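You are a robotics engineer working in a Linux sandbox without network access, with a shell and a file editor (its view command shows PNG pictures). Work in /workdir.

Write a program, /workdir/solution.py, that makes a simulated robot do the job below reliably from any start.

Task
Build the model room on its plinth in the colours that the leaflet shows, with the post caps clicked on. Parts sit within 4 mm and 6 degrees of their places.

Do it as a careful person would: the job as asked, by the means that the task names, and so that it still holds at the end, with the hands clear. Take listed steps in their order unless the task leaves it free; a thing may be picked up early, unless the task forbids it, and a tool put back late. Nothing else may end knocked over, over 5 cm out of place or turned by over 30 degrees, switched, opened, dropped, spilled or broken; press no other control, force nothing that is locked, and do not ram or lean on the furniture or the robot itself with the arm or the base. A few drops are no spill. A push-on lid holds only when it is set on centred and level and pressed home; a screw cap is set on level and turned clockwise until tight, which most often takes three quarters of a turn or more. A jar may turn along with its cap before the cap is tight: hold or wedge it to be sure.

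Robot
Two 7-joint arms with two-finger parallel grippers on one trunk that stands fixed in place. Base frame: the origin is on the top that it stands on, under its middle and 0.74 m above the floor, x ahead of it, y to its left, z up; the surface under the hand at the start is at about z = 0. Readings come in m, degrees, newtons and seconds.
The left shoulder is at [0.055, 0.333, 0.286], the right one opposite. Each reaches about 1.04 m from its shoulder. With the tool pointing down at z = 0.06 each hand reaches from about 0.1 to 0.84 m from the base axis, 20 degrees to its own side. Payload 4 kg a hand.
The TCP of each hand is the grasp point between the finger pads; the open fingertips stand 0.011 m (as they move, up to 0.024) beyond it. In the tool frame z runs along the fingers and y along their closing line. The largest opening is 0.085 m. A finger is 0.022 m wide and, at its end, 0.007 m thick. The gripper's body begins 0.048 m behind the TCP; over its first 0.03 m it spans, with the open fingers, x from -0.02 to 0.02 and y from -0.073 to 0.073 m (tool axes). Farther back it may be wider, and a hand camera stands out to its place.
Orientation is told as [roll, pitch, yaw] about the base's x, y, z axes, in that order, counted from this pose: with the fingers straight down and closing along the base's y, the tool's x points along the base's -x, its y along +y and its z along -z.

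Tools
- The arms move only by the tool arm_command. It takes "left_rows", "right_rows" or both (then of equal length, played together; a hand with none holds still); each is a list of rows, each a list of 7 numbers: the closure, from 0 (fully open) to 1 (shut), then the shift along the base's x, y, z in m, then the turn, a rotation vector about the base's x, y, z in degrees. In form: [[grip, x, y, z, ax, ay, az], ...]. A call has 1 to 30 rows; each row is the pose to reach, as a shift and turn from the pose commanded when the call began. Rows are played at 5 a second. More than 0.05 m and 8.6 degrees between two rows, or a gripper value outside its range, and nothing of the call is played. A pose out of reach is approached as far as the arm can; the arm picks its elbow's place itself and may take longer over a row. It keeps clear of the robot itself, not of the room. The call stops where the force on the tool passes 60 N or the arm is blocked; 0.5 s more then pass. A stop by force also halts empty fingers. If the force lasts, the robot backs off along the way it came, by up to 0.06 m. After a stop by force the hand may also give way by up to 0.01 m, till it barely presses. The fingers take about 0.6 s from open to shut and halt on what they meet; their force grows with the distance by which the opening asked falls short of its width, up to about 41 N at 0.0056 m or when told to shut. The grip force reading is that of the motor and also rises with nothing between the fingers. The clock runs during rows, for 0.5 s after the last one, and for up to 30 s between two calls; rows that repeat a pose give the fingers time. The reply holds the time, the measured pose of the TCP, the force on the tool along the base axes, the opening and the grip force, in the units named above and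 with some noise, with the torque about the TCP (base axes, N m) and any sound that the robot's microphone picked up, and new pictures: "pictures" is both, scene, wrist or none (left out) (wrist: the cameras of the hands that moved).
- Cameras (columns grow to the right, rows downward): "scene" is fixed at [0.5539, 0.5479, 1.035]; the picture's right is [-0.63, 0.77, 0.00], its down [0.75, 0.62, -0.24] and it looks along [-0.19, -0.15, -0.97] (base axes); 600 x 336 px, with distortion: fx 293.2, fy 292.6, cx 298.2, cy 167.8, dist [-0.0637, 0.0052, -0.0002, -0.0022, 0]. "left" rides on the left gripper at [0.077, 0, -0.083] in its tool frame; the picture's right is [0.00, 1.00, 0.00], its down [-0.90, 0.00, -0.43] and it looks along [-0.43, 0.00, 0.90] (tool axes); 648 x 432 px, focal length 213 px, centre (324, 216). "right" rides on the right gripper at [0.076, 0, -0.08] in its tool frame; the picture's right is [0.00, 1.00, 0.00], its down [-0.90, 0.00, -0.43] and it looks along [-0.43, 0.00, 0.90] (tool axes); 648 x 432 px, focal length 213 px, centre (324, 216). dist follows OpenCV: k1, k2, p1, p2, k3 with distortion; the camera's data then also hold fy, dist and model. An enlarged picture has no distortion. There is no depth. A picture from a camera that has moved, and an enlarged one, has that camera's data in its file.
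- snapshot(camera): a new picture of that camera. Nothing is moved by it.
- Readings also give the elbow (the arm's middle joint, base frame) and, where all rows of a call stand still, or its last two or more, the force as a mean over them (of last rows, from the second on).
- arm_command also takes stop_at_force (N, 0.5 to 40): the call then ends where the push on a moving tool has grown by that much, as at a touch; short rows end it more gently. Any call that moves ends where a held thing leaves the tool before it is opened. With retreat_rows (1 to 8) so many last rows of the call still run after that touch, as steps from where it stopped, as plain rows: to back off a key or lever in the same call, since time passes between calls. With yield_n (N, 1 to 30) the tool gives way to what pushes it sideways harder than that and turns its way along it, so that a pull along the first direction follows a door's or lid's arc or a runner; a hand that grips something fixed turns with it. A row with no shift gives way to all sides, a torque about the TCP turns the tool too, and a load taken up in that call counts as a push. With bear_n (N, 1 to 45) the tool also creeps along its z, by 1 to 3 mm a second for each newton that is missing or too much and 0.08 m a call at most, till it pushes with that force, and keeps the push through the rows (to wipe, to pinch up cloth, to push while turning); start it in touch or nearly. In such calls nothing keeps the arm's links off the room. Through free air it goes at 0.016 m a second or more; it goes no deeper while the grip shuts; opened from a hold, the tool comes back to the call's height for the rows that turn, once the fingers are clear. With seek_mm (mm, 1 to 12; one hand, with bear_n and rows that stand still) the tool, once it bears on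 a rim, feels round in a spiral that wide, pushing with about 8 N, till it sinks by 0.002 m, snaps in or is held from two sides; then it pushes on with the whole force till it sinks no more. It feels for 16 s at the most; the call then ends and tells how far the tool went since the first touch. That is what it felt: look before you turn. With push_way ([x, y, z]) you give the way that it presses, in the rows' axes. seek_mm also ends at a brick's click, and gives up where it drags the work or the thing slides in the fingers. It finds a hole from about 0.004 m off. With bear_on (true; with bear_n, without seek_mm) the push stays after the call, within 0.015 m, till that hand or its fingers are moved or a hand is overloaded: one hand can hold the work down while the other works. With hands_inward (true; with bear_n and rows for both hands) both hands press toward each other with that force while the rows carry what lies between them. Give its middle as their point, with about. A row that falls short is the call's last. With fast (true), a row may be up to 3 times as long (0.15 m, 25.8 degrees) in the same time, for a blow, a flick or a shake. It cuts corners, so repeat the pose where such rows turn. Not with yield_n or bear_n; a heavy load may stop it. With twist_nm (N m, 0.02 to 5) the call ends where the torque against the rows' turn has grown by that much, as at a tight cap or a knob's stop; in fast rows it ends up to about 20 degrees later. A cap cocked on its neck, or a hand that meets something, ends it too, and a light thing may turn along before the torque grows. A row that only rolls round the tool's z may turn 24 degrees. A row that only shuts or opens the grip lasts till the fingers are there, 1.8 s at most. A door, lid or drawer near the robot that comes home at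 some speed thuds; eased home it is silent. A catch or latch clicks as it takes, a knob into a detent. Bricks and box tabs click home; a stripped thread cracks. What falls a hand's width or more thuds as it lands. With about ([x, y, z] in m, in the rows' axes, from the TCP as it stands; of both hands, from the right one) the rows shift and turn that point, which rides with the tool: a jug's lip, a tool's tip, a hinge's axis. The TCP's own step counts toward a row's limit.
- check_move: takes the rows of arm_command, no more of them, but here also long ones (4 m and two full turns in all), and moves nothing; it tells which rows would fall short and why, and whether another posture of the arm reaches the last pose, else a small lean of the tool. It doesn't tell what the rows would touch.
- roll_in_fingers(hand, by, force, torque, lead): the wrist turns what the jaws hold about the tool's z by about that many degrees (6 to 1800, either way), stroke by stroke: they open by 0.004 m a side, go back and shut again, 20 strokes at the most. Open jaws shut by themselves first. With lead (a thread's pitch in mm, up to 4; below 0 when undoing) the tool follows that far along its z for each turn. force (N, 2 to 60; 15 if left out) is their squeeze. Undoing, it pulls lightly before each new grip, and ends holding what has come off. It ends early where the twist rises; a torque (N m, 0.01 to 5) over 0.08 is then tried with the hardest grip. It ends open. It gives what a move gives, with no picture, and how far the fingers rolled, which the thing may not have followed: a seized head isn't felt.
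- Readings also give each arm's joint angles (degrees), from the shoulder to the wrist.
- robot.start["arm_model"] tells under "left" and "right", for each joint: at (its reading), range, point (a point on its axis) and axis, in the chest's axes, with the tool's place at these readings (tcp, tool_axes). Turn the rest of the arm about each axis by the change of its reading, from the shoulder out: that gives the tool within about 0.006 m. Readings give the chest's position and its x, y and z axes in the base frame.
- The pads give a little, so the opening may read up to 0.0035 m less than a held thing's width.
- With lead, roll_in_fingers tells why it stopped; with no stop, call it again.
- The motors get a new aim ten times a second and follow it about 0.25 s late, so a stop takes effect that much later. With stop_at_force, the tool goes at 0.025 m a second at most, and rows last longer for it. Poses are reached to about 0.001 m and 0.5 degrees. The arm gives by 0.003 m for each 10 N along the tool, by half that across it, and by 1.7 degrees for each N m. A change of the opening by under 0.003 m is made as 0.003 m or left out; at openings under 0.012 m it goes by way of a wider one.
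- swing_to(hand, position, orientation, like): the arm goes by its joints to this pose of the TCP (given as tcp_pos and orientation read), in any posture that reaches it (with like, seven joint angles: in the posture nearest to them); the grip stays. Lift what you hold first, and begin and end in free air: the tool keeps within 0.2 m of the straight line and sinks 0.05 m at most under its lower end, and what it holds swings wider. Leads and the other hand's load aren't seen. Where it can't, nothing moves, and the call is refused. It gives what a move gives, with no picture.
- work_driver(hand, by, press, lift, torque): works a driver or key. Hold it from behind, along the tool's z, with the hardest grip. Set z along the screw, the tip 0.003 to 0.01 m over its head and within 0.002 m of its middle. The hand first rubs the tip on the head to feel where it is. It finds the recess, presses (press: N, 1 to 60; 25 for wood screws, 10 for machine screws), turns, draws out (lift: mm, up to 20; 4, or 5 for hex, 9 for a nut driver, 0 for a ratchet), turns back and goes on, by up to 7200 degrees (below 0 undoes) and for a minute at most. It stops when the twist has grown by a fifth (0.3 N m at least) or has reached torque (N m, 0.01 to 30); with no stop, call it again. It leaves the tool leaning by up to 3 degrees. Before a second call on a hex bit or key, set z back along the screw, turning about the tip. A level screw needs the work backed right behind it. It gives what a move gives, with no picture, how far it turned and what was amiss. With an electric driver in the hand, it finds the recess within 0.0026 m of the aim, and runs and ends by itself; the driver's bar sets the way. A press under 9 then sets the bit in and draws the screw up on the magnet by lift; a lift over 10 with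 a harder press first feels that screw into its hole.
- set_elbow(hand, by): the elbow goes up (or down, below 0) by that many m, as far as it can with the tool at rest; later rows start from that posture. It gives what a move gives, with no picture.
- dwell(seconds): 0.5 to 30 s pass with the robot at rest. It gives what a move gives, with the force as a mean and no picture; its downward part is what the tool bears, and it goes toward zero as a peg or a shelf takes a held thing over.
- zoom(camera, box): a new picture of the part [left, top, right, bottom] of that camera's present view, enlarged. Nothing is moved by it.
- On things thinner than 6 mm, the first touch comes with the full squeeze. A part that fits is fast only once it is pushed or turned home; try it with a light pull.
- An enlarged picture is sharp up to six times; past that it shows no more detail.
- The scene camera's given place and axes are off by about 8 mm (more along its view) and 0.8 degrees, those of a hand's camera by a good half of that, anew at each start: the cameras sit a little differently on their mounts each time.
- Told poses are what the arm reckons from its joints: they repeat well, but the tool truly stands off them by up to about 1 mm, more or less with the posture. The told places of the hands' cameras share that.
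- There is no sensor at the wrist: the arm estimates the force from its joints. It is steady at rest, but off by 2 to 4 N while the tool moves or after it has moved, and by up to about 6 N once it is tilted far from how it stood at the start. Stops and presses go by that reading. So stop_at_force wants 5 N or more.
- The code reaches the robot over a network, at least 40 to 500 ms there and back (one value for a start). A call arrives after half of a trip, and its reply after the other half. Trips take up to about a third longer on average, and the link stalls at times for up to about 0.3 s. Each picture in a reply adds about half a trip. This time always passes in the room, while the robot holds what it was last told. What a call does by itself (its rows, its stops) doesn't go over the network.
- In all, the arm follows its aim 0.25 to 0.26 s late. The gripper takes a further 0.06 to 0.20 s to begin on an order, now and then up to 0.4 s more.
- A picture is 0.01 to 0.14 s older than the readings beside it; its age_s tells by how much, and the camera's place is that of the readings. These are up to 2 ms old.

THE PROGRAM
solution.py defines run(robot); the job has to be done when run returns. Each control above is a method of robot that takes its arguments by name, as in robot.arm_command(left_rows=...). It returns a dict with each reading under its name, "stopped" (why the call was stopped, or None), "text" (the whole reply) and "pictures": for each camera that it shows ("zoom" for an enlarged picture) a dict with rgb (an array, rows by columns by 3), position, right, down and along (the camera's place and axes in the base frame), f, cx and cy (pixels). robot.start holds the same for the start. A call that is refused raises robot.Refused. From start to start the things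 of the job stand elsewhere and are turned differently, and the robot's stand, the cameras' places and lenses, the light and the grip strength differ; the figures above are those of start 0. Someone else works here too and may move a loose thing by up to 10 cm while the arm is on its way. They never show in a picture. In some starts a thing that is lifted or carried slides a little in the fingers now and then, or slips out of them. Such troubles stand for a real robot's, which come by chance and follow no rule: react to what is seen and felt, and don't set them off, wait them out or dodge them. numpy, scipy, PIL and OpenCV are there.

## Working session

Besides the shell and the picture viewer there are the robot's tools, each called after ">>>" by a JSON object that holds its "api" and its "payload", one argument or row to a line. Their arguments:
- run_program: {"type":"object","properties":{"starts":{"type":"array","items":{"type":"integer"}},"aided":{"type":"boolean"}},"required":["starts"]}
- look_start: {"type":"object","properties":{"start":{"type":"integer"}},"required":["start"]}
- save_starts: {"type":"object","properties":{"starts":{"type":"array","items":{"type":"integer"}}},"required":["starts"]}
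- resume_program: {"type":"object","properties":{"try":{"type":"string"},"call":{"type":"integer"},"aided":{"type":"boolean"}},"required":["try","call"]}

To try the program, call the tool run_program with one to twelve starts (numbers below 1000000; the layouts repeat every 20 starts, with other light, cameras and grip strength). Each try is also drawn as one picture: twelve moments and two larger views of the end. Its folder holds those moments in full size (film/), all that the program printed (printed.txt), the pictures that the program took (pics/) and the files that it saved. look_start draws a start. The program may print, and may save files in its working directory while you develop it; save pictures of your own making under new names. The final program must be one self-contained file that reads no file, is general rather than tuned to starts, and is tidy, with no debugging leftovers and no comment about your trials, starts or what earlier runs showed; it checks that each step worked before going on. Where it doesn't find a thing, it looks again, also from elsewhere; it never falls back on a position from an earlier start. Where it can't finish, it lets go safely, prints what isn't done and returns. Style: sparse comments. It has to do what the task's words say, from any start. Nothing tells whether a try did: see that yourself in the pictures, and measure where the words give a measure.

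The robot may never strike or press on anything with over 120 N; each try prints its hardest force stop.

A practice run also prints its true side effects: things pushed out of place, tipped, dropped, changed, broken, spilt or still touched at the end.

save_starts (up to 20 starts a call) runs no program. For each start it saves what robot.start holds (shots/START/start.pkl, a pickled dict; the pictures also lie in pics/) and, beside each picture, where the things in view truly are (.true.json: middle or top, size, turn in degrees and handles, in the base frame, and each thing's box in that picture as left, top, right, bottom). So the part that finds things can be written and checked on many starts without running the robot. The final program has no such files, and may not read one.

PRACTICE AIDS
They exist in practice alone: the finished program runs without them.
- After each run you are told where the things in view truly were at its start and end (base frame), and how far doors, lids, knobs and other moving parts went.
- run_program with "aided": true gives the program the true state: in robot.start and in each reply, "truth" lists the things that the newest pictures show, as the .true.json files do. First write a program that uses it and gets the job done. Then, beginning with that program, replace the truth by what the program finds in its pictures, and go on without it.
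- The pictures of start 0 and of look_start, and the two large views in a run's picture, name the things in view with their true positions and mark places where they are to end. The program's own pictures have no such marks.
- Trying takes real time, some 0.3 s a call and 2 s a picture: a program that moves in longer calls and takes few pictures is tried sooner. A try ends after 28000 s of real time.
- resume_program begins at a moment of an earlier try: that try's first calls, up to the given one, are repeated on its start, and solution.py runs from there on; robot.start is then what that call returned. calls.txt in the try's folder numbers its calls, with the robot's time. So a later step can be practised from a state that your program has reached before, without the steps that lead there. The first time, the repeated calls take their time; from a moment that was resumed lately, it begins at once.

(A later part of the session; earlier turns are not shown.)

```bash
cd /workdir && wc -l dev/src/* && cat dev/src/p3_vision.py
```

```text
   196 dev/src/p1_geometry.py
   182 dev/src/p2_parts.py
   465 dev/src/p3_vision.py
   274 dev/src/p4_arm.py
   208 dev/src/p5_plan.py
   279 dev/src/p6_job.py
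   622 dev/src/p7_build.py
  2226 total


# ---------------------------------------------------------------- pictures

def told_pose(picture):
    U, _, V = np.linalg.svd(np.column_stack([picture[k] for k in ('right', 'down', 'along')]))
    return frame(picture['position'], U @ V)


class Camera:
    """A camera, with what has been learnt of its true place and its colour cast."""

    def __init__(self, picture, tool=np.eye(4)):
        self.mount = inv(tool) @ told_pose(picture)
        self.f, self.centre = picture['f'], np.array([picture['cx'], picture['cy']])
        self.size = np.array(picture['rgb'].shape[1::-1])
        self.error, self.balance = np.eye(4), np.ones(3, np.float32)

    def frame_box(self, tool, points):
        """The part of the picture, at most six times enlarged, that holds the points."""
        q = apply(inv(tool @ self.mount @ self.error), points)
        pixels = np.clip(self.centre + self.f * q[:, :2] / np.maximum(q[:, 2:], 0.01), 0, self.size)
        low, high = pixels.min(0), pixels.max(0)
        size = 6 * np.ceil(np.clip(((high - low) / self.size).max(), 1 / 6, 1) * self.size[0] / 6) * self.size / self.size[0]
        corner = np.clip((low + high - size) / 2, 0, self.size - size).astype(int)
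        return [int(v) for v in (*corner, *np.round(corner + size))]


def ramp(v, zero, one):
    return np.clip((v - zero) / (one - zero), 0, 1)


def sample(image, pixels):
    at = pixels.astype(np.float32).reshape(-1, 1, 2)
    parts = [cv2.remap(image, at[i:i + 30000], None, cv2.INTER_LINEAR, borderMode=cv2.BORDER_REPLICATE)
             for i in range(0, len(at), 30000)]
    return np.concatenate(parts or [np.zeros((0, 1) + image.shape[2:])]).reshape(pixels.shape[:-1] + image.shape[2:])


class View:
    def __init__(self, picture, camera, hand=None):
        self.camera, self.hand = camera, hand or Boxes()
        self.told, self.rgb = told_pose(picture), np.asarray(picture['rgb'])
        self.f = np.array([picture['f'], picture.get('fy', picture['f'])])
        self.centre = np.array([picture['cx'], picture['cy']]) - 0.5
        self.size = np.array(self.rgb.shape[1::-1])
        self.lens = list(picture['dist']) if picture.get('dist') is not None else None
        self.maps = {}

    @property
    def pose(self):
        return self.told @ self.camera.error

    @property
    def eye(self):
        return self.pose[:3, 3]

    def project(self, points, margin=1):
        """The pixels of the points, and whether they lie in the picture."""
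        q = apply(inv(self.pose), points)
        flat = q[..., :2] / np.maximum(q[..., 2:], 1e-3)
        inside = q[..., 2] > 0.02
        if self.lens:
            r2 = (flat ** 2).sum(-1, keepdims=True)
            inside &= r2[..., 0] < 2.5
            flat = flat * (1 + self.lens[0] * r2 + self.lens[1] * r2 ** 2)
        pixels = self.centre + self.f * flat
        return pixels, inside & np.all((pixels >= margin) & (pixels <= self.size - 1 - margin), -1)

    def smooth(self):
        if 'rgb' not in self.maps:
            rgb = cv2.GaussianBlur(self.rgb.astype(np.float32), (0, 0), 0.8) * self.camera.balance
            red = rgb[..., 0][tint(rgb, 'wood') > 0.5]
            exposure = np.clip(np.percentile(red, 70) / 170, 0.7, 1.3) if len(red) > 5000 else 1
            self.maps['rgb'] = rgb / np.float32(exposure)
        return self.maps['rgb']

    def tint(self, colour):
        """How much each pixel looks like that colour, from 0 to 1."""
        if colour not in self.maps:
            self.maps[colour] = tint(self.smooth(), colour).astype(np.float32)
        return self.maps[colour]

    def cover(self, boxes):
        """The pixels that the boxes cover."""
        mask = np.zeros(self.rgb.shape[:2], np.uint8)
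        for corners in boxes.corners():
            pixels = np.clip(self.project(corners)[0], -1e4, 1e4)
            if (apply(inv(self.pose), corners)[:, 2] > 0).all():
                cv2.fillConvexPoly(mask, cv2.convexHull(pixels.round().astype(np.int32)), 1)
        return mask > 0


# Lowest and highest hue, their tolerance, lowest and highest saturation.
HUES = {'pink': (-12, 12, 9, 0.21, 0.55), 'green': (105, 158, 16, 0.21, 0.6), 'blue': (208, 238, 9, 0.34, 0.8),
        'wood': (24, 40, 4, 0.24, 0.6), 'table': (33.5, 40, 2, 0.2, 0.52), 'tray': (24, 31.8, 2, 0.3, 0.65)}


def tint(rgb, colour):
    hue, saturation, value = cv2.split(cv2.cvtColor(rgb, cv2.COLOR_RGB2HSV))
    hue = (hue + 60) % 360 - 60

    def band(low, high, soft):
        return ramp(hue, low - soft, low) * ramp(hue, high + soft, high)

    if colour == 'white':
        warmth = (rgb[..., 0] - rgb[..., 2]) / (value + 1)
        pale = ramp(saturation + 0.001 * np.minimum(value, 190), 0.385, 0.305)
        return pale * ramp(value + 600 * np.clip(warmth, -0.1, 0.13), 115, 150)
    if colour in ('gold', 'yellow'):
        rich = ramp(saturation + 0.03 * (hue - 30), 0.68, 0.82) * ramp(value, 30, 55)
        shine = np.maximum(ramp(saturation, 0.3, 0.42), ramp(value, 190, 220) * (colour == 'gold'))
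        return rich * shine * band(27 if colour == 'gold' else 40, 60, 5)
    low, high, soft, faint, strong = HUES[colour]
    return (band(low, high, soft) * ramp(saturation, faint - 0.08, faint) * ramp(saturation, strong + 0.08, strong)
            * ramp(value, 14, 26))


def share_seen(views, colour, points, screens):
    """For each point, the share of the views that see it in which it has the colour."""
    yes, seen = 0, 0
    for view in views:
        pixels, inside = view.project(points)
        clear = inside * sample((~view.cover(screens + view.hand.grown(2 * MM))).astype(np.float32), pixels)
        yes, seen = yes + clear * sample(view.tint(colour), pixels), seen + clear
    return yes / (seen + 0.05)


def balance_on_plinth(views, plinth):
    points = apply(plinth, np.array([p for t in range(-55, 56, 5) for p in ((t, 78, 22), (-78, t, 22))]) * MM)
    seen = [sample(view.rgb, pixels[inside]) for view in views for pixels, inside in [view.project(points)]]
    white = np.median(np.vstack(seen), 0)
    views[0].camera.balance = (white.mean() / white).astype(np.float32)
    for view in views:
        view.maps.clear()


# ---------------------------------------------------------------- fitting a shape to pictures

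BLUR = 0.2 * MM  # how much larger or smaller than it is a part may look


def visible_edges(shape, pose, view, screens):
    """Edge samples in sight: own point, pixel, outward normal, gain per metre of shift, and whether the colour ends."""
    eye = apply(inv(pose), view.eye)
    point, tangent, face1, face2, sort = np.split(shape.edges, [3, 6, 9, 12], 1)
    sort, sight = sort[:, 0], unit(eye - point)
    lit1, lit2 = (sight * face1).sum(1), (sight * face2).sum(1)
    rim = (lit1 > 0) != (lit2 > 0)
    crease = (sort != SMOOTH) & (np.minimum(lit1, lit2) > (0.03 if shape.kind in PANELS else 0.1))
    keep = np.where(sort == MARK, lit2 > 0.2, rim | crease)
    keep &= np.abs((sight * tangent).sum(1)) < 0.95
    keep &= view.project(apply(pose, point), 4)[1]
    point, tangent, sight, sort, rim = point[keep], tangent[keep], sight[keep], sort[keep], rim[keep]
    across = unit(np.cross(tangent, sight))
    outward = np.where((sort == MARK)[:, None], face1[keep], face1[keep] + face2[keep])
    across *= np.where((across * outward).sum(1) < 0, -1, 1)[:, None]
    body, others = shape.boxes.grown(-0.4 * MM), (screens + view.hand.grown(1.5 * MM)).at(inv(pose))
    keep = ~body.hides(eye, point) & ~others.hides(eye, point + 1.5 * MM * sight)
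    ends = (sort == MARK) | (rim & (sort != DETAIL) & ~body.hides(eye, point + 1.5 * MM * across, np.inf))
    point, tangent, across, ends = point[keep], tangent[keep], across[keep], ends[keep]
    pixel, ahead, beside = (view.project(apply(pose, point + 1e-4 * d))[0] for d in (0 * tangent, tangent, across))
    normal = unit((ahead - pixel)[:, ::-1] * (1, -1))
    gain = ((beside - pixel) * normal).sum(1) / 1e-4
    return point, across, pixel, normal * np.sign(gain)[:, None], np.abs(gain), ends


def match_edges(shape, pose, view, screens, reach):
    """For each edge sample in sight, how far off the picture's best edge lies and how good it is."""
    point, across, pixel, normal, gain, ends = visible_edges(shape, pose, view, screens)
    steps = np.arange(-15, 16)
    stride = np.maximum(reach * gain / 11, 0.5)
    line = pixel[:, None] + (stride[:, None] * steps)[..., None] * normal[:, None]
    rgb, like = sample(view.smooth(), line), sample(view.tint(shape.colour), line)
    slope = np.linalg.norm(rgb[:, 2:] - rgb[:, :-2], axis=2)[:, 2:-2] / np.minimum(2 * stride, 3)[:, None]
    slope /= rgb.mean(2)[:, 3:-3] + 60
    inner = (like[:, :-6] + like[:, 1:-5]) / 2
    outer = (like[:, 6:] + like[:, 5:-1]) / 2
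    offsets = stride[:, None] * steps[3:-3]
    fitting = np.where(ends[:, None], 0.25 + 0.75 * np.clip(inner - outer, -0.2, 1), 0.5 * np.maximum(inner, outer) + 0.1)
    merit = slope / (slope + 0.08) * fitting
    peak = np.zeros_like(merit, bool)
    peak[:, 1:-1] = (slope[:, 1:-1] >= slope[:, :-2]) & (slope[:, 1:-1] > slope[:, 2:])
    nearness = np.exp(-0.5 * (offsets / np.maximum(0.7 * reach * gain, 1.5)[:, None]) ** 2)
    best = np.clip((merit * peak * nearness).argmax(1), 1, merit.shape[1] - 2)
    rows = np.arange(len(best))
    before, here, after = (slope[rows, best + k] for k in (-1, 0, 1))
    shift = offsets[rows, best] + stride * np.clip(0.5 * (before - after) / (before - 2 * here + after - 1e-9), -0.5, 0.5)
    return point, across, shift / gain, (merit * peak)[rows, best].clip(0), np.hypot(0.25 * MM, 0.5 / gain), ends


def surface(shape, pose, views, screens):
    """The share of the shape, where it is in sight, that has its colour, and how much it looks like metal there."""
    points, likes, lights = apply(pose, shape.skin[::1 if shape is CAP else 3] * 0.9), [], []
    for view in views:
        pixels, inside = view.project(points)
        pixels = pixels[inside & ~(screens + view.hand).hides(view.eye, points)]
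        likes.append(sample(view.tint(shape.colour), pixels))
        lights.append(sample(view.smooth(), pixels)[:, 1])
    likes, lights = np.concatenate(likes), np.concatenate(lights)
    dim, usual, bright = np.percentile(np.r_[lights[likes > 0.8], 128], (8, 50, 92))
    return likes.sum() / (len(likes) + 2), ramp(1 - dim / bright, 0.1, 0.3) * (0.5 + 0.5 * ramp(usual, 122, 104))


def cap_faces(pose, views, screens):
    """Over 1 where the underside shows the bore; under 1 where it does not, or where the top shows a hole."""
    votes = []
    for view in views:
        side = np.sign((view.eye - pose[:3, 3]) @ pose[:3, 2])
        rings = apply(pose, np.array([[r * bearing(a) + 8 * side * Z for a in range(0, 360, 20)] for r in (2, 3.3, 7.5, 9)]) * MM)
        pixels, inside = view.project(rings)
        hidden = (screens + view.hand).hides(view.eye, rings.reshape(-1, 3))
        if inside.all() and not hidden.any() and angle(view.eye - pose[:3, 3], side * pose[:3, 2]) < 68:
            light = sample(view.smooth(), pixels)[..., 1] + 1
            middle = np.percentile(light[:2], 15) / np.percentile(light[2:], 30)
            votes.append(1 - 0.5 * ramp(middle, 0.6, 0.35) if side > 0 else 0.7 + 0.5 * ramp(middle, 0.85, 0.6))
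    return np.mean(votes) if votes else 1.0


def post_ends(pose, views, screens):
    """Under 1 where the peg looks white or the tenon does not, as when the post is the other way round."""
    wrong = [0.0]
    for view, side in itertools.product(views, (1, -1)):
        end = apply(pose, 67 * MM * side * Z[None])
        pixels, inside = view.project(end)
        if inside[0] and angle(view.eye - end[0], side * pose[:3, 2]) < 100 and not (screens + view.hand).hides(view.eye, end)[0]:
            wrong.append(abs(sample(view.tint('white'), pixels)[0] - (side < 0)))
    return 1 - 0.4 * np.mean(wrong)


def skirting(pose, views, screens):
    """Over 1 where a dado panel shows white along its foot, under 1 where it shows something else there."""
    whites = [[0.67]]
    for view in views:
        side = np.sign((view.eye - pose[:3, 3]) @ pose[:3, 1])
        strip = apply(pose, np.array([(x, 3 * side, -18) for x in range(-56, 57, 8)]) * MM)
        pixels, inside = view.project(strip)
        if angle(view.eye - pose[:3, 3], side * pose[:3, 1]) < 65:
            whites.append(sample(view.tint('white'), pixels[inside & ~(screens + view.hand).hides(view.eye, strip)]))
    return 0.8 + 0.3 * np.concatenate(whites).mean()


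def twist(T):
    return np.r_[T[:3, 3], np.radians(rotvec(T[:3, :3]))]


def untwist(v):
    return frame(v[:3], Rotation.from_rotvec(v[3:]).as_matrix())


def leeway(shift, degrees):
    """How far a pose may be off, along and about its own axes."""
    return np.r_[np.broadcast_to(shift, 3) * MM, np.radians(np.broadcast_to(degrees, 3))]


class Fit:
    """A shape's pose as the edges in the views show it; with a camera, that camera's error is found as well."""

    def __init__(self, shape, guess, views, spread, screens=None, reach=(10, 7, 5, 3, 2, 1.2, 1.2), camera=None, pivot=0 * Z):
        self.shape, self.pose, screens = shape, guess, screens or Boxes()
        prior = np.eye(13)
        prior[:3, 3:6] = np.cross(np.eye(3), pivot).T
        prior /= np.r_[spread, leeway(6, 0.8) if camera else np.full(6, 1e-7), BLUR][:, None]
        prior = prior.T @ prior
        for r in reach:
            found = [match_edges(shape, self.pose, view, screens, r * MM) for view in views]
            point, across, shift, merit, noise, ends = map(np.concatenate, zip(*found))
            J = np.c_[across, np.cross(point, across), np.zeros((len(point), 6)), ends]
            if camera:
                J[:, 6:12] = np.vstack([self.camera_rows(view, *f[:2]) for view, f in zip(views, found)])
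            off = np.r_[twist(inv(guess) @ self.pose), twist(camera.error) if camera else np.zeros(6), 0]
            step = np.zeros(13)
            for scale in (1, 0.6, 0.35, 0.25):
                miss = (shift - J @ step) / np.maximum(scale * r * MM, 1.3 * noise)
                weight = merit * np.where(ends, 1, 0.5) / (1 + miss ** 2) ** 2 / (4 * noise ** 2 + (0.5 * r * MM) ** 2)
                step = np.linalg.solve(J.T @ (J * weight[:, None]) + prior, J.T @ (weight * shift) - prior @ off)
            self.pose = self.pose @ untwist(step[:6])
            if camera:
                camera.error = camera.error @ untwist(step[6:12])
        hit = ramp(merit, 0.04, 0.25) * np.exp(-0.5 * ((shift - J @ step) / (2 * noise)) ** 2)
        self.count = int(ends.sum())
        self.score = hit[ends].sum() / (self.count + 5)
        self.match = self.score + 0.3 * hit[~ends].sum() / ((~ends).sum() + 5)
        fill, metal = surface(shape, self.pose, views, screens)
        self.quality = self.match * ramp(fill, 0.15, 0.6)
        if shape is CAP:
            self.quality *= metal * cap_faces(self.pose, views, screens)
        elif shape is POST and self.pose[2, 2] < 0.99:
            self.quality *= post_ends(self.pose, views, screens)
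        elif shape.kind == 'dado' and self.pose[2, 2] < 0.7:
            self.quality *= skirting(self.pose, views, screens)

    def camera_rows(self, view, point, across):
        T = inv(view.pose) @ self.pose
        q, g = apply(T, point), across @ T[:3, :3].T
        return -np.hstack([g, np.cross(q, g)])


# ---------------------------------------------------------------- finding the plinth

def plinth_pattern(yaw, cell):
    ticks = np.arange(-0.145, 0.1451, cell / 2)
    x, y = np.moveaxis(np.stack(np.meshgrid(ticks, ticks, indexing='ij'), -1) @ turn(Z, yaw)[:2, :2] / MM, -1, 0)
    white = (np.maximum(abs(x), abs(y)) < 95) & (np.maximum(abs(x - 13), abs(y + 13)) > 74)
    for sx, sy in SOCKETS:
        white &= np.maximum(abs(x - sx), abs(y - sy)) > 7
    near = np.maximum(abs(x), abs(y)) < 112
    pattern = cv2.GaussianBlur(white.astype(np.float32), (0, 0), 1.5)[::2, ::2]
    return pattern, near[::2, ::2].astype(np.float32)


def plinth_guesses(view, cell=0.005):
    """Poses where the view shows a white border round a wooden floor, with how well, best first."""
    xs, ys = np.arange(-0.1, 0.9, cell), np.arange(-1.0, 1.0, cell)
    grid = np.stack(np.meshgrid(xs, ys, [DECK], indexing='ij'), -1)[:, :, 0]
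    pixels, inside = view.project(grid)
    seen = (inside & ~np.array([view.hand.hides(view.eye, row) for row in grid])).astype(np.float32)
    rgb = sample(view.smooth(), pixels) + 10
    pale = (rgb.min(-1) / rgb.max(-1) * ramp(rgb.min(-1), 50, 130)).astype(np.float32) * seen
    best, best_yaw = 0, 0
    for yaw in range(0, 360, 6):
        pattern, near = plinth_pattern(yaw, cell)
        n, p, pp, a, aa, ap = (cv2.filter2D(image, -1, kernel * near, borderType=cv2.BORDER_CONSTANT) for image, kernel in (
            (seen, 1), (seen, pattern), (seen, pattern ** 2), (pale, 1), (pale ** 2, 1), (pale, pattern)))
        n = np.maximum(n, 1)
        match = (ap - a * p / n) / np.sqrt((np.maximum(aa - a * a / n, 0) + 0.002 * n) * (np.maximum(pp - p * p / n, 0) + 1))
        match *= np.sqrt(n / near.sum())
        best, best_yaw = np.maximum(best, match), np.where(match > best, yaw, best_yaw)
    peaks = np.argwhere((best == ndimage.maximum_filter(best, 21)) & (best > 0.4))
    return sorted(((float(best[i, j]), frame((xs[i], ys[j], 0), turn(Z, best_yaw[i, j]))) for i, j in peaks), key=lambda g: -g[0])


# ---------------------------------------------------------------- finding the parts

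VOXEL = 4 * MM


class Hull:
    """For each colour, how far the views agree that a cell over the table has it."""

    def __init__(self, views, colours, centre, radius, known):
        self.origin = np.r_[centre[:2] - radius, VOXEL / 2]
        size = (round(2 * radius / VOXEL),) * 2 + (45,)
        self.seen = np.zeros(size, np.float32)
        self.yes = {colour: np.zeros(size, np.float32) for colour in colours}
        for view in views:
            clear = ~view.cover(view.hand.grown(3 * MM) + known.grown(1.5 * MM))
            layers = [(self.seen, clear.astype(np.float32))] + [(self.yes[c], clear * view.tint(c)) for c in colours]
            first = apply(inv(view.pose), self.origin + VOXEL * np.moveaxis(np.indices((1, *size[1:]))[:, 0], 0, -1))
            for i in range(size[0]):
                q = first + i * VOXEL * view.pose[0, :3]
                pixels = (view.centre + view.f * q[..., :2] / np.maximum(q[..., 2:], 1e-4)).astype(np.float32)
                for total, image in layers:
                    total[i] += cv2.remap(image, pixels, None, cv2.INTER_LINEAR)

    def cells(self, colour):
        lead = self.yes[colour] - 0.8 * (self.seen - self.yes[colour])
        return self.origin + VOXEL * np.argwhere((lead > 0.9) & (lead > 0.72 * ndimage.maximum_filter(lead, 9)))

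    def bars(self):
        """Middles and directions of white bars as long as a post or a rail, best first."""
        share = ndimage.gaussian_filter((self.yes['white'] / (self.seen + 0.5)) ** 2, 0.6)
        bulk = ndimage.uniform_filter(share, (13, 13, 5))
        index = np.argwhere((share > 0.3) & (share - bulk > 0.1) & (share > 0.8 * ndimage.maximum_filter(share, 3)))
        share = np.pad(share, 26)
        strides = np.array(share.strides) // share.itemsize
        start, best, best_way = (index + 26) @ strides, np.zeros(len(index)), np.zeros((len(index), 3))

        def mean(offsets, power=1.0):
            steps = np.round(offsets / VOXEL).astype(int) @ strides
            return np.mean([share.flat[start + k] ** power for k in steps], 0) ** (1 / power)

        for tilt in range(0, 91, 10):
            for yaw in np.linspace(0, 360, max(1, int(40 * np.sin(np.radians(tilt)))), endpoint=False):
                u, v, way = (turn(Z, yaw) @ turn(Y, tilt)).T
                line = np.linspace(-0.052, 0.052, 9)[:, None] * way
                flank = np.maximum(*(mean(np.vstack([line[::2] + 0.024 * w, line[::2] - 0.024 * w])) for w in (u, v)))
                merit = mean(line, 0.5) - flank - 0.3 * mean(np.outer((-0.088, -0.076, 0.076, 0.088), way))
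                best_way[merit > best], best = way, np.maximum(merit, best)
        found, points = [], self.origin + VOXEL * index
        while len(found) < 12 and best.max(initial=0) > 0.12:
            middle, way = points[best.argmax()], best_way[best.argmax()]
            found.append((middle, way))
            along = np.clip((points - middle) @ way, -0.065, 0.065)
            best[np.linalg.norm(points - middle - along[:, None] * way, axis=1) < 0.022] = 0
        return found


def clusters(points, link):
    if not len(points):
        return []
    index = np.round((points - points.min(0)) / VOXEL).astype(int)
    filled = np.zeros(index.max(0) + 1, bool)
    filled[tuple(index.T)] = True
    labels = ndimage.label(ndimage.maximum_filter(filled, link), np.ones((3, 3, 3)))[0][tuple(index.T)]
    return sorted((points[labels == k] for k in np.unique(labels)), key=len, reverse=True)


def main_axes(points):
    return np.linalg.svd(points - points.mean(0), full_matrices=False)[2]


def bar_guesses(shape, middle, way):
    if shape is RAIL:
        R = axes(np.cross(Z, way), np.cross(way, np.cross(Z, way)))
        return [frame(middle, R @ turn(X, roll)) for roll in (0, 90)] if abs(way[2]) < 0.8 else []
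    upright = [frame(np.r_[middle[:2], 0.09], turn(Z, yaw)) for yaw in (0, 30, 60) if way[2] > 0.9]
    return upright + [frame(middle, axes(np.cross(Z, way), sign * way) @ turn(Z, roll))
                      for sign in (1, -1) for roll in ((0, 30, 60) if way[2] > 0.7 else (0,)) if way[2] < 0.99]


def panel_guesses(shape, cloud):
    along, across, _ = main_axes(cloud)
    if not 0.07 < np.ptp(cloud @ along) < 0.19:
        return []
    guesses, level = [], unit(along * (1, 1, 0))
    leaning = [(level, turn(level, lean) @ Z) for lean in (0, -45, 45, -90, 90)]
    for x, z in leaning + [(along, across), (along, -across)]:
        R = axes(np.cross(z, x), z)
        low, middle, high = np.percentile(cloud @ R, (2, 50, 98), axis=0)
        if z[2] > 0.9:
            guesses.append(frame(R @ ((low[0] + high[0]) / 2, middle[1], high[2] - shape.size[2] / 2), R))
        elif z[2] > -0.5:
            depths = cloud @ R[:, 1]
            widest = max(depths[::5], key=lambda depth: np.count_nonzero(np.abs(depths - depth) < VOXEL))
            guesses.append(frame(R @ ((low[0] + high[0]) / 2, widest, (low[2] + high[2]) / 2), R))
    return guesses


def cap_guesses(middle):
    leaning = [turn(bearing(a), tilt) for tilt, step in ((30, 90), (90, 60), (145, 90), (180, 360)) for a in range(0, 360, step)]
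    return [frame(middle, R) for R in [np.eye(3)] + leaning]


def candidates(hull, shapes):
    """For each thing that may be one of these parts, the shapes and poses that it may have."""
    found = []
    white = [shape for shape in shapes if shape.colour == 'white']
    if white:
        found += [[(shape, T) for shape in white for T in bar_guesses(shape, *bar)] for bar in hull.bars()]
    for shape in shapes:
        if shape is CAP:
            clouds = [c for c in clusters(hull.cells('gold'), 1) if len(c) > 8 and np.ptp(c[:, :2], axis=0).max() < 0.07]
            found += [[(CAP, frame(np.maximum(c.mean(0), (-9, -9, 0.009))))] for c in clouds[:12]]
        elif shape not in white:
            clouds = [c for c in clusters(hull.cells(shape.colour), 3)[:4] if len(c) > 30]
            found += [[(shape, T) for T in panel_guesses(shape, c)] for c in clouds]
    return [guesses for guesses in found if guesses]


def best_fit(guesses, views, screens, spread=leeway(12, 15)):
    return max((Fit(shape, T, views, spread, screens) for shape, T in guesses), key=lambda fit: fit.quality)


def distinct(fits, taken):
    """The fits, best first, without those that lie in a better one or in the boxes."""
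    kept = []
    for fit in sorted(fits, key=lambda fit: -fit.quality):
        clearance = taken.distance(apply(fit.pose, fit.shape.skin))
        separate = np.mean(clearance < 1 * MM) < 0.45 and np.mean(clearance < -1.5 * MM) < 0.12
        twin = fit.shape.kind in PANELS and any(other.shape is fit.shape and gap(other.pose, fit.pose)[0] < 0.1 for other in kept)
        if separate and not twin and (fit.shape is not CAP or taken.distance(fit.pose[None, :3, 3]) > 3 * MM):
            kept.append(fit)
            taken = taken + fit.shape.boxes.at(fit.pose)
    return kept
```

```bash
cd /workdir && cat dev/src/p1_geometry.py dev/src/p2_parts.py
```

```text
"""Builds the model room: posts, dado panels, dado rails, walls and post caps, in the leaflet's order."""
import collections
import contextlib
import functools
import itertools

import cv2
import numpy as np
from scipy import ndimage
from scipy.spatial import cKDTree
from scipy.spatial.transform import Rotation

MM = 1e-3
X, Y, Z = np.eye(3)
DOWN = np.diag([-1.0, 1.0, -1.0])


class Trouble(Exception):
    """A step did not work; the caller may look again and retry."""


class Dropped(Trouble):
    """The part is no longer between the fingers."""


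class Askew(Trouble):
    """The part is held in a way that is of no use."""


# ---------------------------------------------------------------- geometry

def unit(v):
    return v / (np.linalg.norm(v, axis=-1, keepdims=True) + 1e-12)


def turn(axis, degrees):
    return Rotation.from_rotvec(np.radians(degrees) * unit(np.asarray(axis, float))).as_matrix()


def rotvec(R):
    return np.degrees(Rotation.from_matrix(R).as_rotvec())


def angle(a, b):
    return np.degrees(np.arccos(np.clip(unit(a) @ unit(b), -1, 1)))


def wrap(degrees):
    return (degrees + 180) % 360 - 180


def heading(v):
    return np.degrees(np.arctan2(v[1], v[0]))


def bearing(degrees):
    return turn(Z, degrees) @ X


def swing(a, b):
    """The shortest rotation that takes direction a to b."""
    axis = np.cross(a, b)
    if np.linalg.norm(axis) < 1e-9:
        axis = np.cross(a, X if abs(a[0]) < 0.9 else Y)
    return turn(axis, angle(a, b))


def frame(p=(0, 0, 0), R=None):
    T = np.eye(4)
    T[:3, 3] = p
    if R is not None:
        T[:3, :3] = R
    return T


def axes(y, z):
    z = unit(z)
    y = unit(y - (y @ z) * z)
    return np.column_stack([np.cross(y, z), y, z])


def inv(T):
    return frame(-T[:3, :3].T @ T[:3, 3], T[:3, :3].T)


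def apply(T, points):
    return points @ T[:3, :3].T + T[:3, 3]


def shifted(T, d):
    return frame(T[:3, 3] + d, T[:3, :3])


def turned(T, R, about):
    return frame(about + R @ (T[:3, 3] - about), R @ T[:3, :3])


def gap(A, B):
    return np.linalg.norm(A[:3, 3] - B[:3, 3]), np.linalg.norm(rotvec(A[:3, :3] @ B[:3, :3].T))


def apart(pose, place):
    return np.linalg.norm(pose[:2, 3] - place[:2])


def kept_off(p, axis, radius):
    """The point, moved out to that distance from an upright axis if it is nearer."""
    out = (p - axis) * (1, 1, 0)
    return p + unit(out) * max(0.0, radius - np.linalg.norm(out))


def blend(A, B, t):
    v = rotvec(B[:3, :3] @ A[:3, :3].T)
    return frame(A[:3, 3] + t * (B[:3, 3] - A[:3, 3]), turn(v, t * np.linalg.norm(v)) @ A[:3, :3])


def steps(A, B, length, degrees=8.2):
    n = max(1, int(np.ceil(max(np.divide(gap(A, B), (length, degrees))) - 1e-6)))
    return [blend(A, B, (i + 1) / n) for i in range(n)]


def tool_down(yaw, pitch=0.0):
    """Tool axes; a positive pitch lifts the camera."""
    return turn(Z, yaw) @ turn(Y, pitch) @ DOWN


CORNERS = np.array(list(itertools.product((-1.0, 1.0), repeat=3)))


class Boxes:
    """Oriented boxes, for clearance and for lines of sight."""

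    def __init__(self, centre=(), half=(), R=None):
        self.centre = np.reshape(centre, (-1, 3)).astype(float)
        self.half = np.reshape(half, (-1, 3)).astype(float)
        self.R = np.tile(np.eye(3), (len(self.half), 1, 1)) if R is None else np.reshape(R, (-1, 3, 3))

    @staticmethod
    def spans(*rows):
        """Each row is x0, x1, y0, y1, z0, z1 in mm."""
        a = np.array(rows, float).reshape(-1, 3, 2) * MM
        return Boxes(a.mean(2), np.abs(a[:, :, 1] - a[:, :, 0]) / 2)

    @staticmethod
    def bar(a, b, wide, thick):
        a, b = np.array(a, float) * MM, np.array(b, float) * MM
        return Boxes((a + b) / 2, (wide * MM / 2, thick * MM / 2, np.linalg.norm(b - a) / 2), swing(Z, b - a))

    def __add__(self, other):
        return Boxes(np.vstack([self.centre, other.centre]), np.vstack([self.half, other.half]),
                     np.vstack([self.R, other.R]))

    def at(self, T):
        return Boxes(apply(T, self.centre), self.half, T[:3, :3] @ self.R)

    def grown(self, by):
        return Boxes(self.centre, self.half + by, self.R)

    def only(self, keep):
        return Boxes(self.centre[keep], self.half[keep], self.R[keep])

    def near(self, point, radius):
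        return self.only(self.distances(point[None])[:, 0] < radius)

    def corners(self):
        return (CORNERS * self.half[:, None]) @ self.R.transpose(0, 2, 1) + self.centre[:, None]

    def local(self, points):
        return points[None] @ self.R - self.centre[:, None] @ self.R

    def distances(self, points):
        q = np.abs(self.local(points)) - self.half[:, None]
        out = np.maximum(q, 0)
        deepest = np.maximum(np.maximum(q[..., 0], q[..., 1]), q[..., 2])
        return np.sqrt(np.einsum('ijk,ijk->ij', out, out)) + np.minimum(deepest, 0)

    def distance(self, points):
        return self.distances(points).min(0, initial=1.0)

    def hides(self, eye, points, reach=1.0):
        """Whether the ray from the eye meets a box before it is reach times as far as the point."""
        start = self.local(eye[None])
        way = (points - eye)[None] @ self.R + 1e-12
        a, b = (-self.half[:, None] - start) / way, (self.half[:, None] - start) / way
        low, high = np.minimum(a, b), np.maximum(a, b)
        enter = np.maximum(np.maximum(low[..., 0], low[..., 1]), low[..., 2])
        leave = np.minimum(np.minimum(high[..., 0], high[..., 1]), high[..., 2])
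        return ((enter < leave) & (enter < reach) & (leave > 0)).any(0)

    def skin(self, step):
        out = [np.zeros((0, 3))]
        for centre, half, R in zip(self.centre, self.half, self.R):
            ticks = [np.linspace(-1, 1, int(np.ceil(2 * h / step)) + 1) for h in half]
            grid = np.stack(np.meshgrid(*ticks), -1).reshape(-1, 3)
            out.append((grid[np.abs(grid).max(1) > 0.999] * half) @ R.T + centre)
        return np.vstack(out)


# ---------------------------------------------------------------- the kit and the hand (sizes in mm)

OUTLINE, MARK, SMOOTH, DETAIL = range(4)


def edge(a, b, face1, face2, sort, step=3.0):
    """Samples along an edge: point, tangent, the normals of its two faces and its sort."""
    a, b = np.array(a, float), np.array(b, float)
    n = max(1, round(np.linalg.norm(b - a) / step))
    return [np.r_[(a + (b - a) * (i + 0.5) / n) * MM, unit(b - a), face1, face2, sort] for i in range(n)]


def prism(outline, z0, z1, sort=OUTLINE, step=3.0, short=1.5):
    """Edges of an upright prism over an anticlockwise outline."""
    rows, points = [], [np.r_[p, 0.0] for p in outline]
    for a, b, c in zip(points, points[1:] + points[:1], points[2:] + points[:2]):
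        side, following = unit(np.cross(b - a, Z)), unit(np.cross(c - b, Z))
        fine = step if np.linalg.norm(b - a) > 30 else short
        rows += edge(a + z1 * Z, b + z1 * Z, side, Z, sort, fine) + edge(a + z0 * Z, b + z0 * Z, side, -Z, sort, fine)
        if np.cross(side, following)[2] > 0:
            rows += edge(b + z0 * Z, b + z1 * Z, side, following, sort, step if z1 - z0 > 30 else 2.0)
    return rows


def lathe(profile, sort=OUTLINE, n=48, sharp=9):
    """Edges of a turned body; the profile lists (radius, height) from the bottom up, the first few of them sharp."""
    profile = np.array(profile, float)
    normals = [np.array([0.0, -1.0])] + [unit(np.array([b[1] - a[1], a[0] - b[0]])) for a, b in zip(profile, profile[1:])]
    normals.append(np.array([0.0, 1.0]))
    rows = []
    for k in range(n):
        before, here, middle, after = (turn(Z, 360 * (k + d) / n) for d in (-0.5, 0, 0.5, 1))
        for i, (r, z) in enumerate(profile):
            below, above = (np.array([m[0], 0, m[1]]) for m in normals[i:i + 2])
            p = np.array([r, 0, z])
            rows += edge(here @ p, after @ p, middle @ below, middle @ above, sort if i < sharp else SMOOTH, 99)
            if i + 1 < len(profile):
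                q = np.array([profile[i + 1, 0], 0, profile[i + 1, 1]])
                rows += edge(here @ p, here @ q, before @ above, middle @ above, SMOOTH if sort == OUTLINE else -1, 2.0)
    return [r for r in rows if r[12] >= 0]


def rectangle(x0, x1, y0, y1):
    return [(x0, y0), (x1, y0), (x1, y1), (x0, y1)]


def patch(outline, z, step):
    """The border of a flat patch that is not of the part's colour."""
    rows, points = [], [np.r_[p, z] for p in outline]
    for a, b in zip(points, points[1:] + points[:1]):
        rows += edge(a, b, -unit(np.cross(b - a, Z)), Z, MARK, step)
    return rows


class Shape:
    def __init__(self, kind, colour, size, boxes, edges, flips):
        self.kind, self.colour, self.size, self.boxes = kind, colour, np.array(size) * MM, boxes
        self.edges = np.array(edges)
        self.flips = [frame(R=R) for R in flips]
        self.skin = boxes.skin(6 * MM)


def panel_shape(kind, colour, height, picture):
    h = height / 2
    edges, face = np.array(prism(rectangle(-65, 65, -3, 3), -h, h, short=0.5)), np.array(patch(picture, 3, 3.0))
    if kind == 'dado':
        edges[(edges[:, 2] < face[:, 1].max()) & (np.abs(edges[:, 4]) < 0.5), 12] = DETAIL
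        face = face[face[:, 7] < -0.5]
    for R in (turn(X, 90), turn(Z, 180) @ turn(X, 90)):
        edges = np.vstack([edges, np.c_[(face[:, :12].reshape(-1, 4, 3) @ R.T).reshape(-1, 12), face[:, 12]]])
    return Shape(kind, colour, (130, 6, height), Boxes.spans((-65, 65, -3, 3, -h, h)), edges, [np.eye(3), turn(Z, 180)])


def post_shape():
    side = [(11, -11), (11, -3.5), (6, -3.5), (6, 3.5), (11, 3.5)]
    section = [tuple((turn(Z, 90 * k) @ np.r_[p, 0])[:2]) for k in range(4) for p in side]
    bars = [(3.5 * i, 11 * i, 3.5 * j, 11 * j, -63, 62) for i in (-1, 1) for j in (-1, 1)]
    boxes = Boxes.spans(*bars, (-6, 6, -6, 6, -63, 62), (-2.8, 2.8, -2.8, 2.8, 62, 71), (-6.7, 6.7, -6.7, 6.7, -81, -63))
    edges = prism(section, -63, 62, step=5.0) + lathe([(4, 63), (4, 70), (3, 71)], DETAIL, 24)
    edges += prism(rectangle(-6.7, 6.7, -6.7, 6.7), -80.7, -63, DETAIL)
    return Shape('post', 'white', (22, 22, 126), boxes, edges, [turn(Z, 90 * k) for k in range(4)])


def peg_shape():
    return Shape('peg', 'wood', (8, 8, 8), Boxes.spans((-2.8, 2.8, -2.8, 2.8, 0, 8)), lathe([(4, 0), (4, 7), (3, 8)], n=36), [])


def rail_shape():
    """A bar with rounded edges, and a sharp tongue at each end."""
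    edges = [row for row in prism(rectangle(-65, 65, -3, 3), -7, 7, step=2.0, short=0.5) if abs(row[0]) > 60 * MM]
    half = np.array([60.0, 6.0, 7.0])
    for along, (i, j) in enumerate(((1, 2), (0, 2), (0, 1))):
        for si, sj in itertools.product((-1, 1), repeat=2):
            way, u, v = np.eye(3)[along], si * np.eye(3)[i], sj * np.eye(3)[j]
            for face, other in ((u, v), (v, u)):
                middle, reach = (u + v) * half - 1.2 * other, way * (half - 1.5)
                rows = edge(middle - reach, middle + reach, face, unit(u + v), SMOOTH, 3.0 if along == 0 else 1.5)
                edges += [row for row in rows if along != 1 or abs(row[1]) > 3 * MM]
    return Shape('rail', 'white', (130, 12, 14), Boxes.spans((-59.3, 59.3, -5.5, 5.5, -6.5, 6.5), (-65, 65, -3, 3, -7, 7)),
                 edges, [np.eye(3), turn(Z, 180), turn(X, 180), turn(Y, 180)])


def cap_shape():
    boxes = sum((Boxes.spans((-11.5, 11.5, -3.1, 3.1, -8.5, 4)).at(frame(R=turn(Z, a))) for a in range(0, 180, 30)),
                Boxes.spans((-3, 3, -3, 3, 4, 8)))
    edges = lathe([(11.2, -8.5), (12, -7.7), (12, 3.7), (5, 7.7), (1.5, 8.5)], sharp=3)
    return Shape('cap', 'gold', (24, 24, 17), boxes, edges, [turn(Z, a) for a in range(0, 360, 15)])


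def plinth_shape():
    edges = prism(BASE, 0, 22, step=5.0) + patch(FLOOR, 22, 5.0)
    for x, y in SOCKETS:
        edges += patch(rectangle(x - 7, x + 7, y - 7, y + 7), 22, 2.0)
    return Shape('plinth', 'white', (190, 190, 22), Boxes.spans((-95, 95, -95, 95, 0, 22)), edges, [np.eye(3)])


SOCKETS = [(-72, 72), (72, 72), (-72, -72)]
BASE, FLOOR = rectangle(-95, 95, -95, 95), rectangle(-61, 87, -87, 61)
DECK, POST_TOP, TENON = 22 * MM, 148 * MM, 18 * MM
PLINTH, POST, PEG, RAIL, CAP = plinth_shape(), post_shape(), peg_shape(), rail_shape(), cap_shape()
SKIRTING, WINDOW = rectangle(-65, 65, -21, -15), rectangle(-29, 29, -30, 23)
CLOCK = [14.3 * bearing(a)[:2] + (0, 5.7) for a in range(0, 360, 15)]
BLUE, GREEN = (panel_shape('dado', colour, 42, SKIRTING) for colour in ('blue', 'green'))
PINK = panel_shape('wall', 'pink', 68, CLOCK)
YELLOW = panel_shape('wall', 'yellow', 68, WINDOW)
PANELS, GROOVED = ('dado', 'wall'), ('dado', 'wall', 'rail')
PARTS = [POST, RAIL, CAP, BLUE, GREEN, PINK, YELLOW]


def left_wall(z):
    return frame(np.array([-72, 0, z]) * MM, turn(Z, 90))


def right_wall(z):
    return frame(np.array([0, 72, z]) * MM)


# The leaflet's steps: what goes where, in the plinth's frame.
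STEPS = ([(f'post {i + 1}', POST, frame(np.array([x, y, 85]) * MM)) for i, (x, y) in enumerate(SOCKETS)]
         + [('blue dado panel', BLUE, left_wall(43)), ('green dado panel', GREEN, right_wall(43)),
            ('left dado rail', RAIL, left_wall(71)), ('right dado rail', RAIL, right_wall(71)),
            ('pink clock wall', PINK, left_wall(112)), ('yellow window wall', YELLOW, right_wall(112))]
         + [(f'post cap {i + 1}', CAP, frame(np.array([x, y, 156.5]) * MM)) for i, (x, y) in enumerate(SOCKETS)])

WIDE_OPEN = 0.085


def fingertip(opening):
    """How far the fingertips stand beyond the TCP."""
    return 0.024 + 0.0572 * (np.sqrt(1 - (opening / 0.1144 - 0.096) ** 2) - 0.995)


def finger_boxes(opening):
    w, tip = opening / 2 / MM, fingertip(opening) / MM
    boxes = Boxes()
    for s in (-1, 1):
        boxes += Boxes.spans((-11, 11, s * w, s * (w + 7), tip - 37.5, tip),
                             (-9, 9, s * (w + 7), s * (w + 13), tip - 42, tip - 6))
    return boxes


def palm_boxes(opening):
    w, tip = opening / 2 / MM, fingertip(opening) / MM
    boxes = Boxes.spans((-10, 10, -22, 22, -68, -53), (-20, 20, -42, 42, -95, -68))
    for s in (-1, 1):
        knuckle = (0, s * (58 + w * 0.24), -68 - w * 0.5)
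        boxes += Boxes.spans((-14, 14, s * (w + 3), s * (w + 28), tip - 55, tip - 40))
        boxes += Boxes.bar((0, s * (w + 9), tip - 54), (0, s * 14, -88), 38, 12)
        boxes += Boxes.bar((0, s * (w + 24), tip - 44), knuckle, 28, 13)
    return boxes


def wrist_boxes():
    drums = Boxes.spans((-37, 37, -16, 16, -200, -92), (-43, 43, -18, 18, -355, -200))
    boxes = Boxes.spans((-59, -34, -19, 19, -127, -84), (36, 80, -46, 46, -172, -138), (34, 70, -6, 6, -126, -100))
    return sum((drums.at(frame(R=turn(Z, a))) for a in range(0, 180, 45)), boxes)


CAMERA_HOUSING = Boxes.spans((-16, 16, -14, 14, -30, 0))
TRUNK = Boxes.spans((-15, 15, -15, 15, 0, 250), (-112, 62, -25, 25, 65, 112), (-46, 46, -46, 46, 0, 65))  # its foot
```

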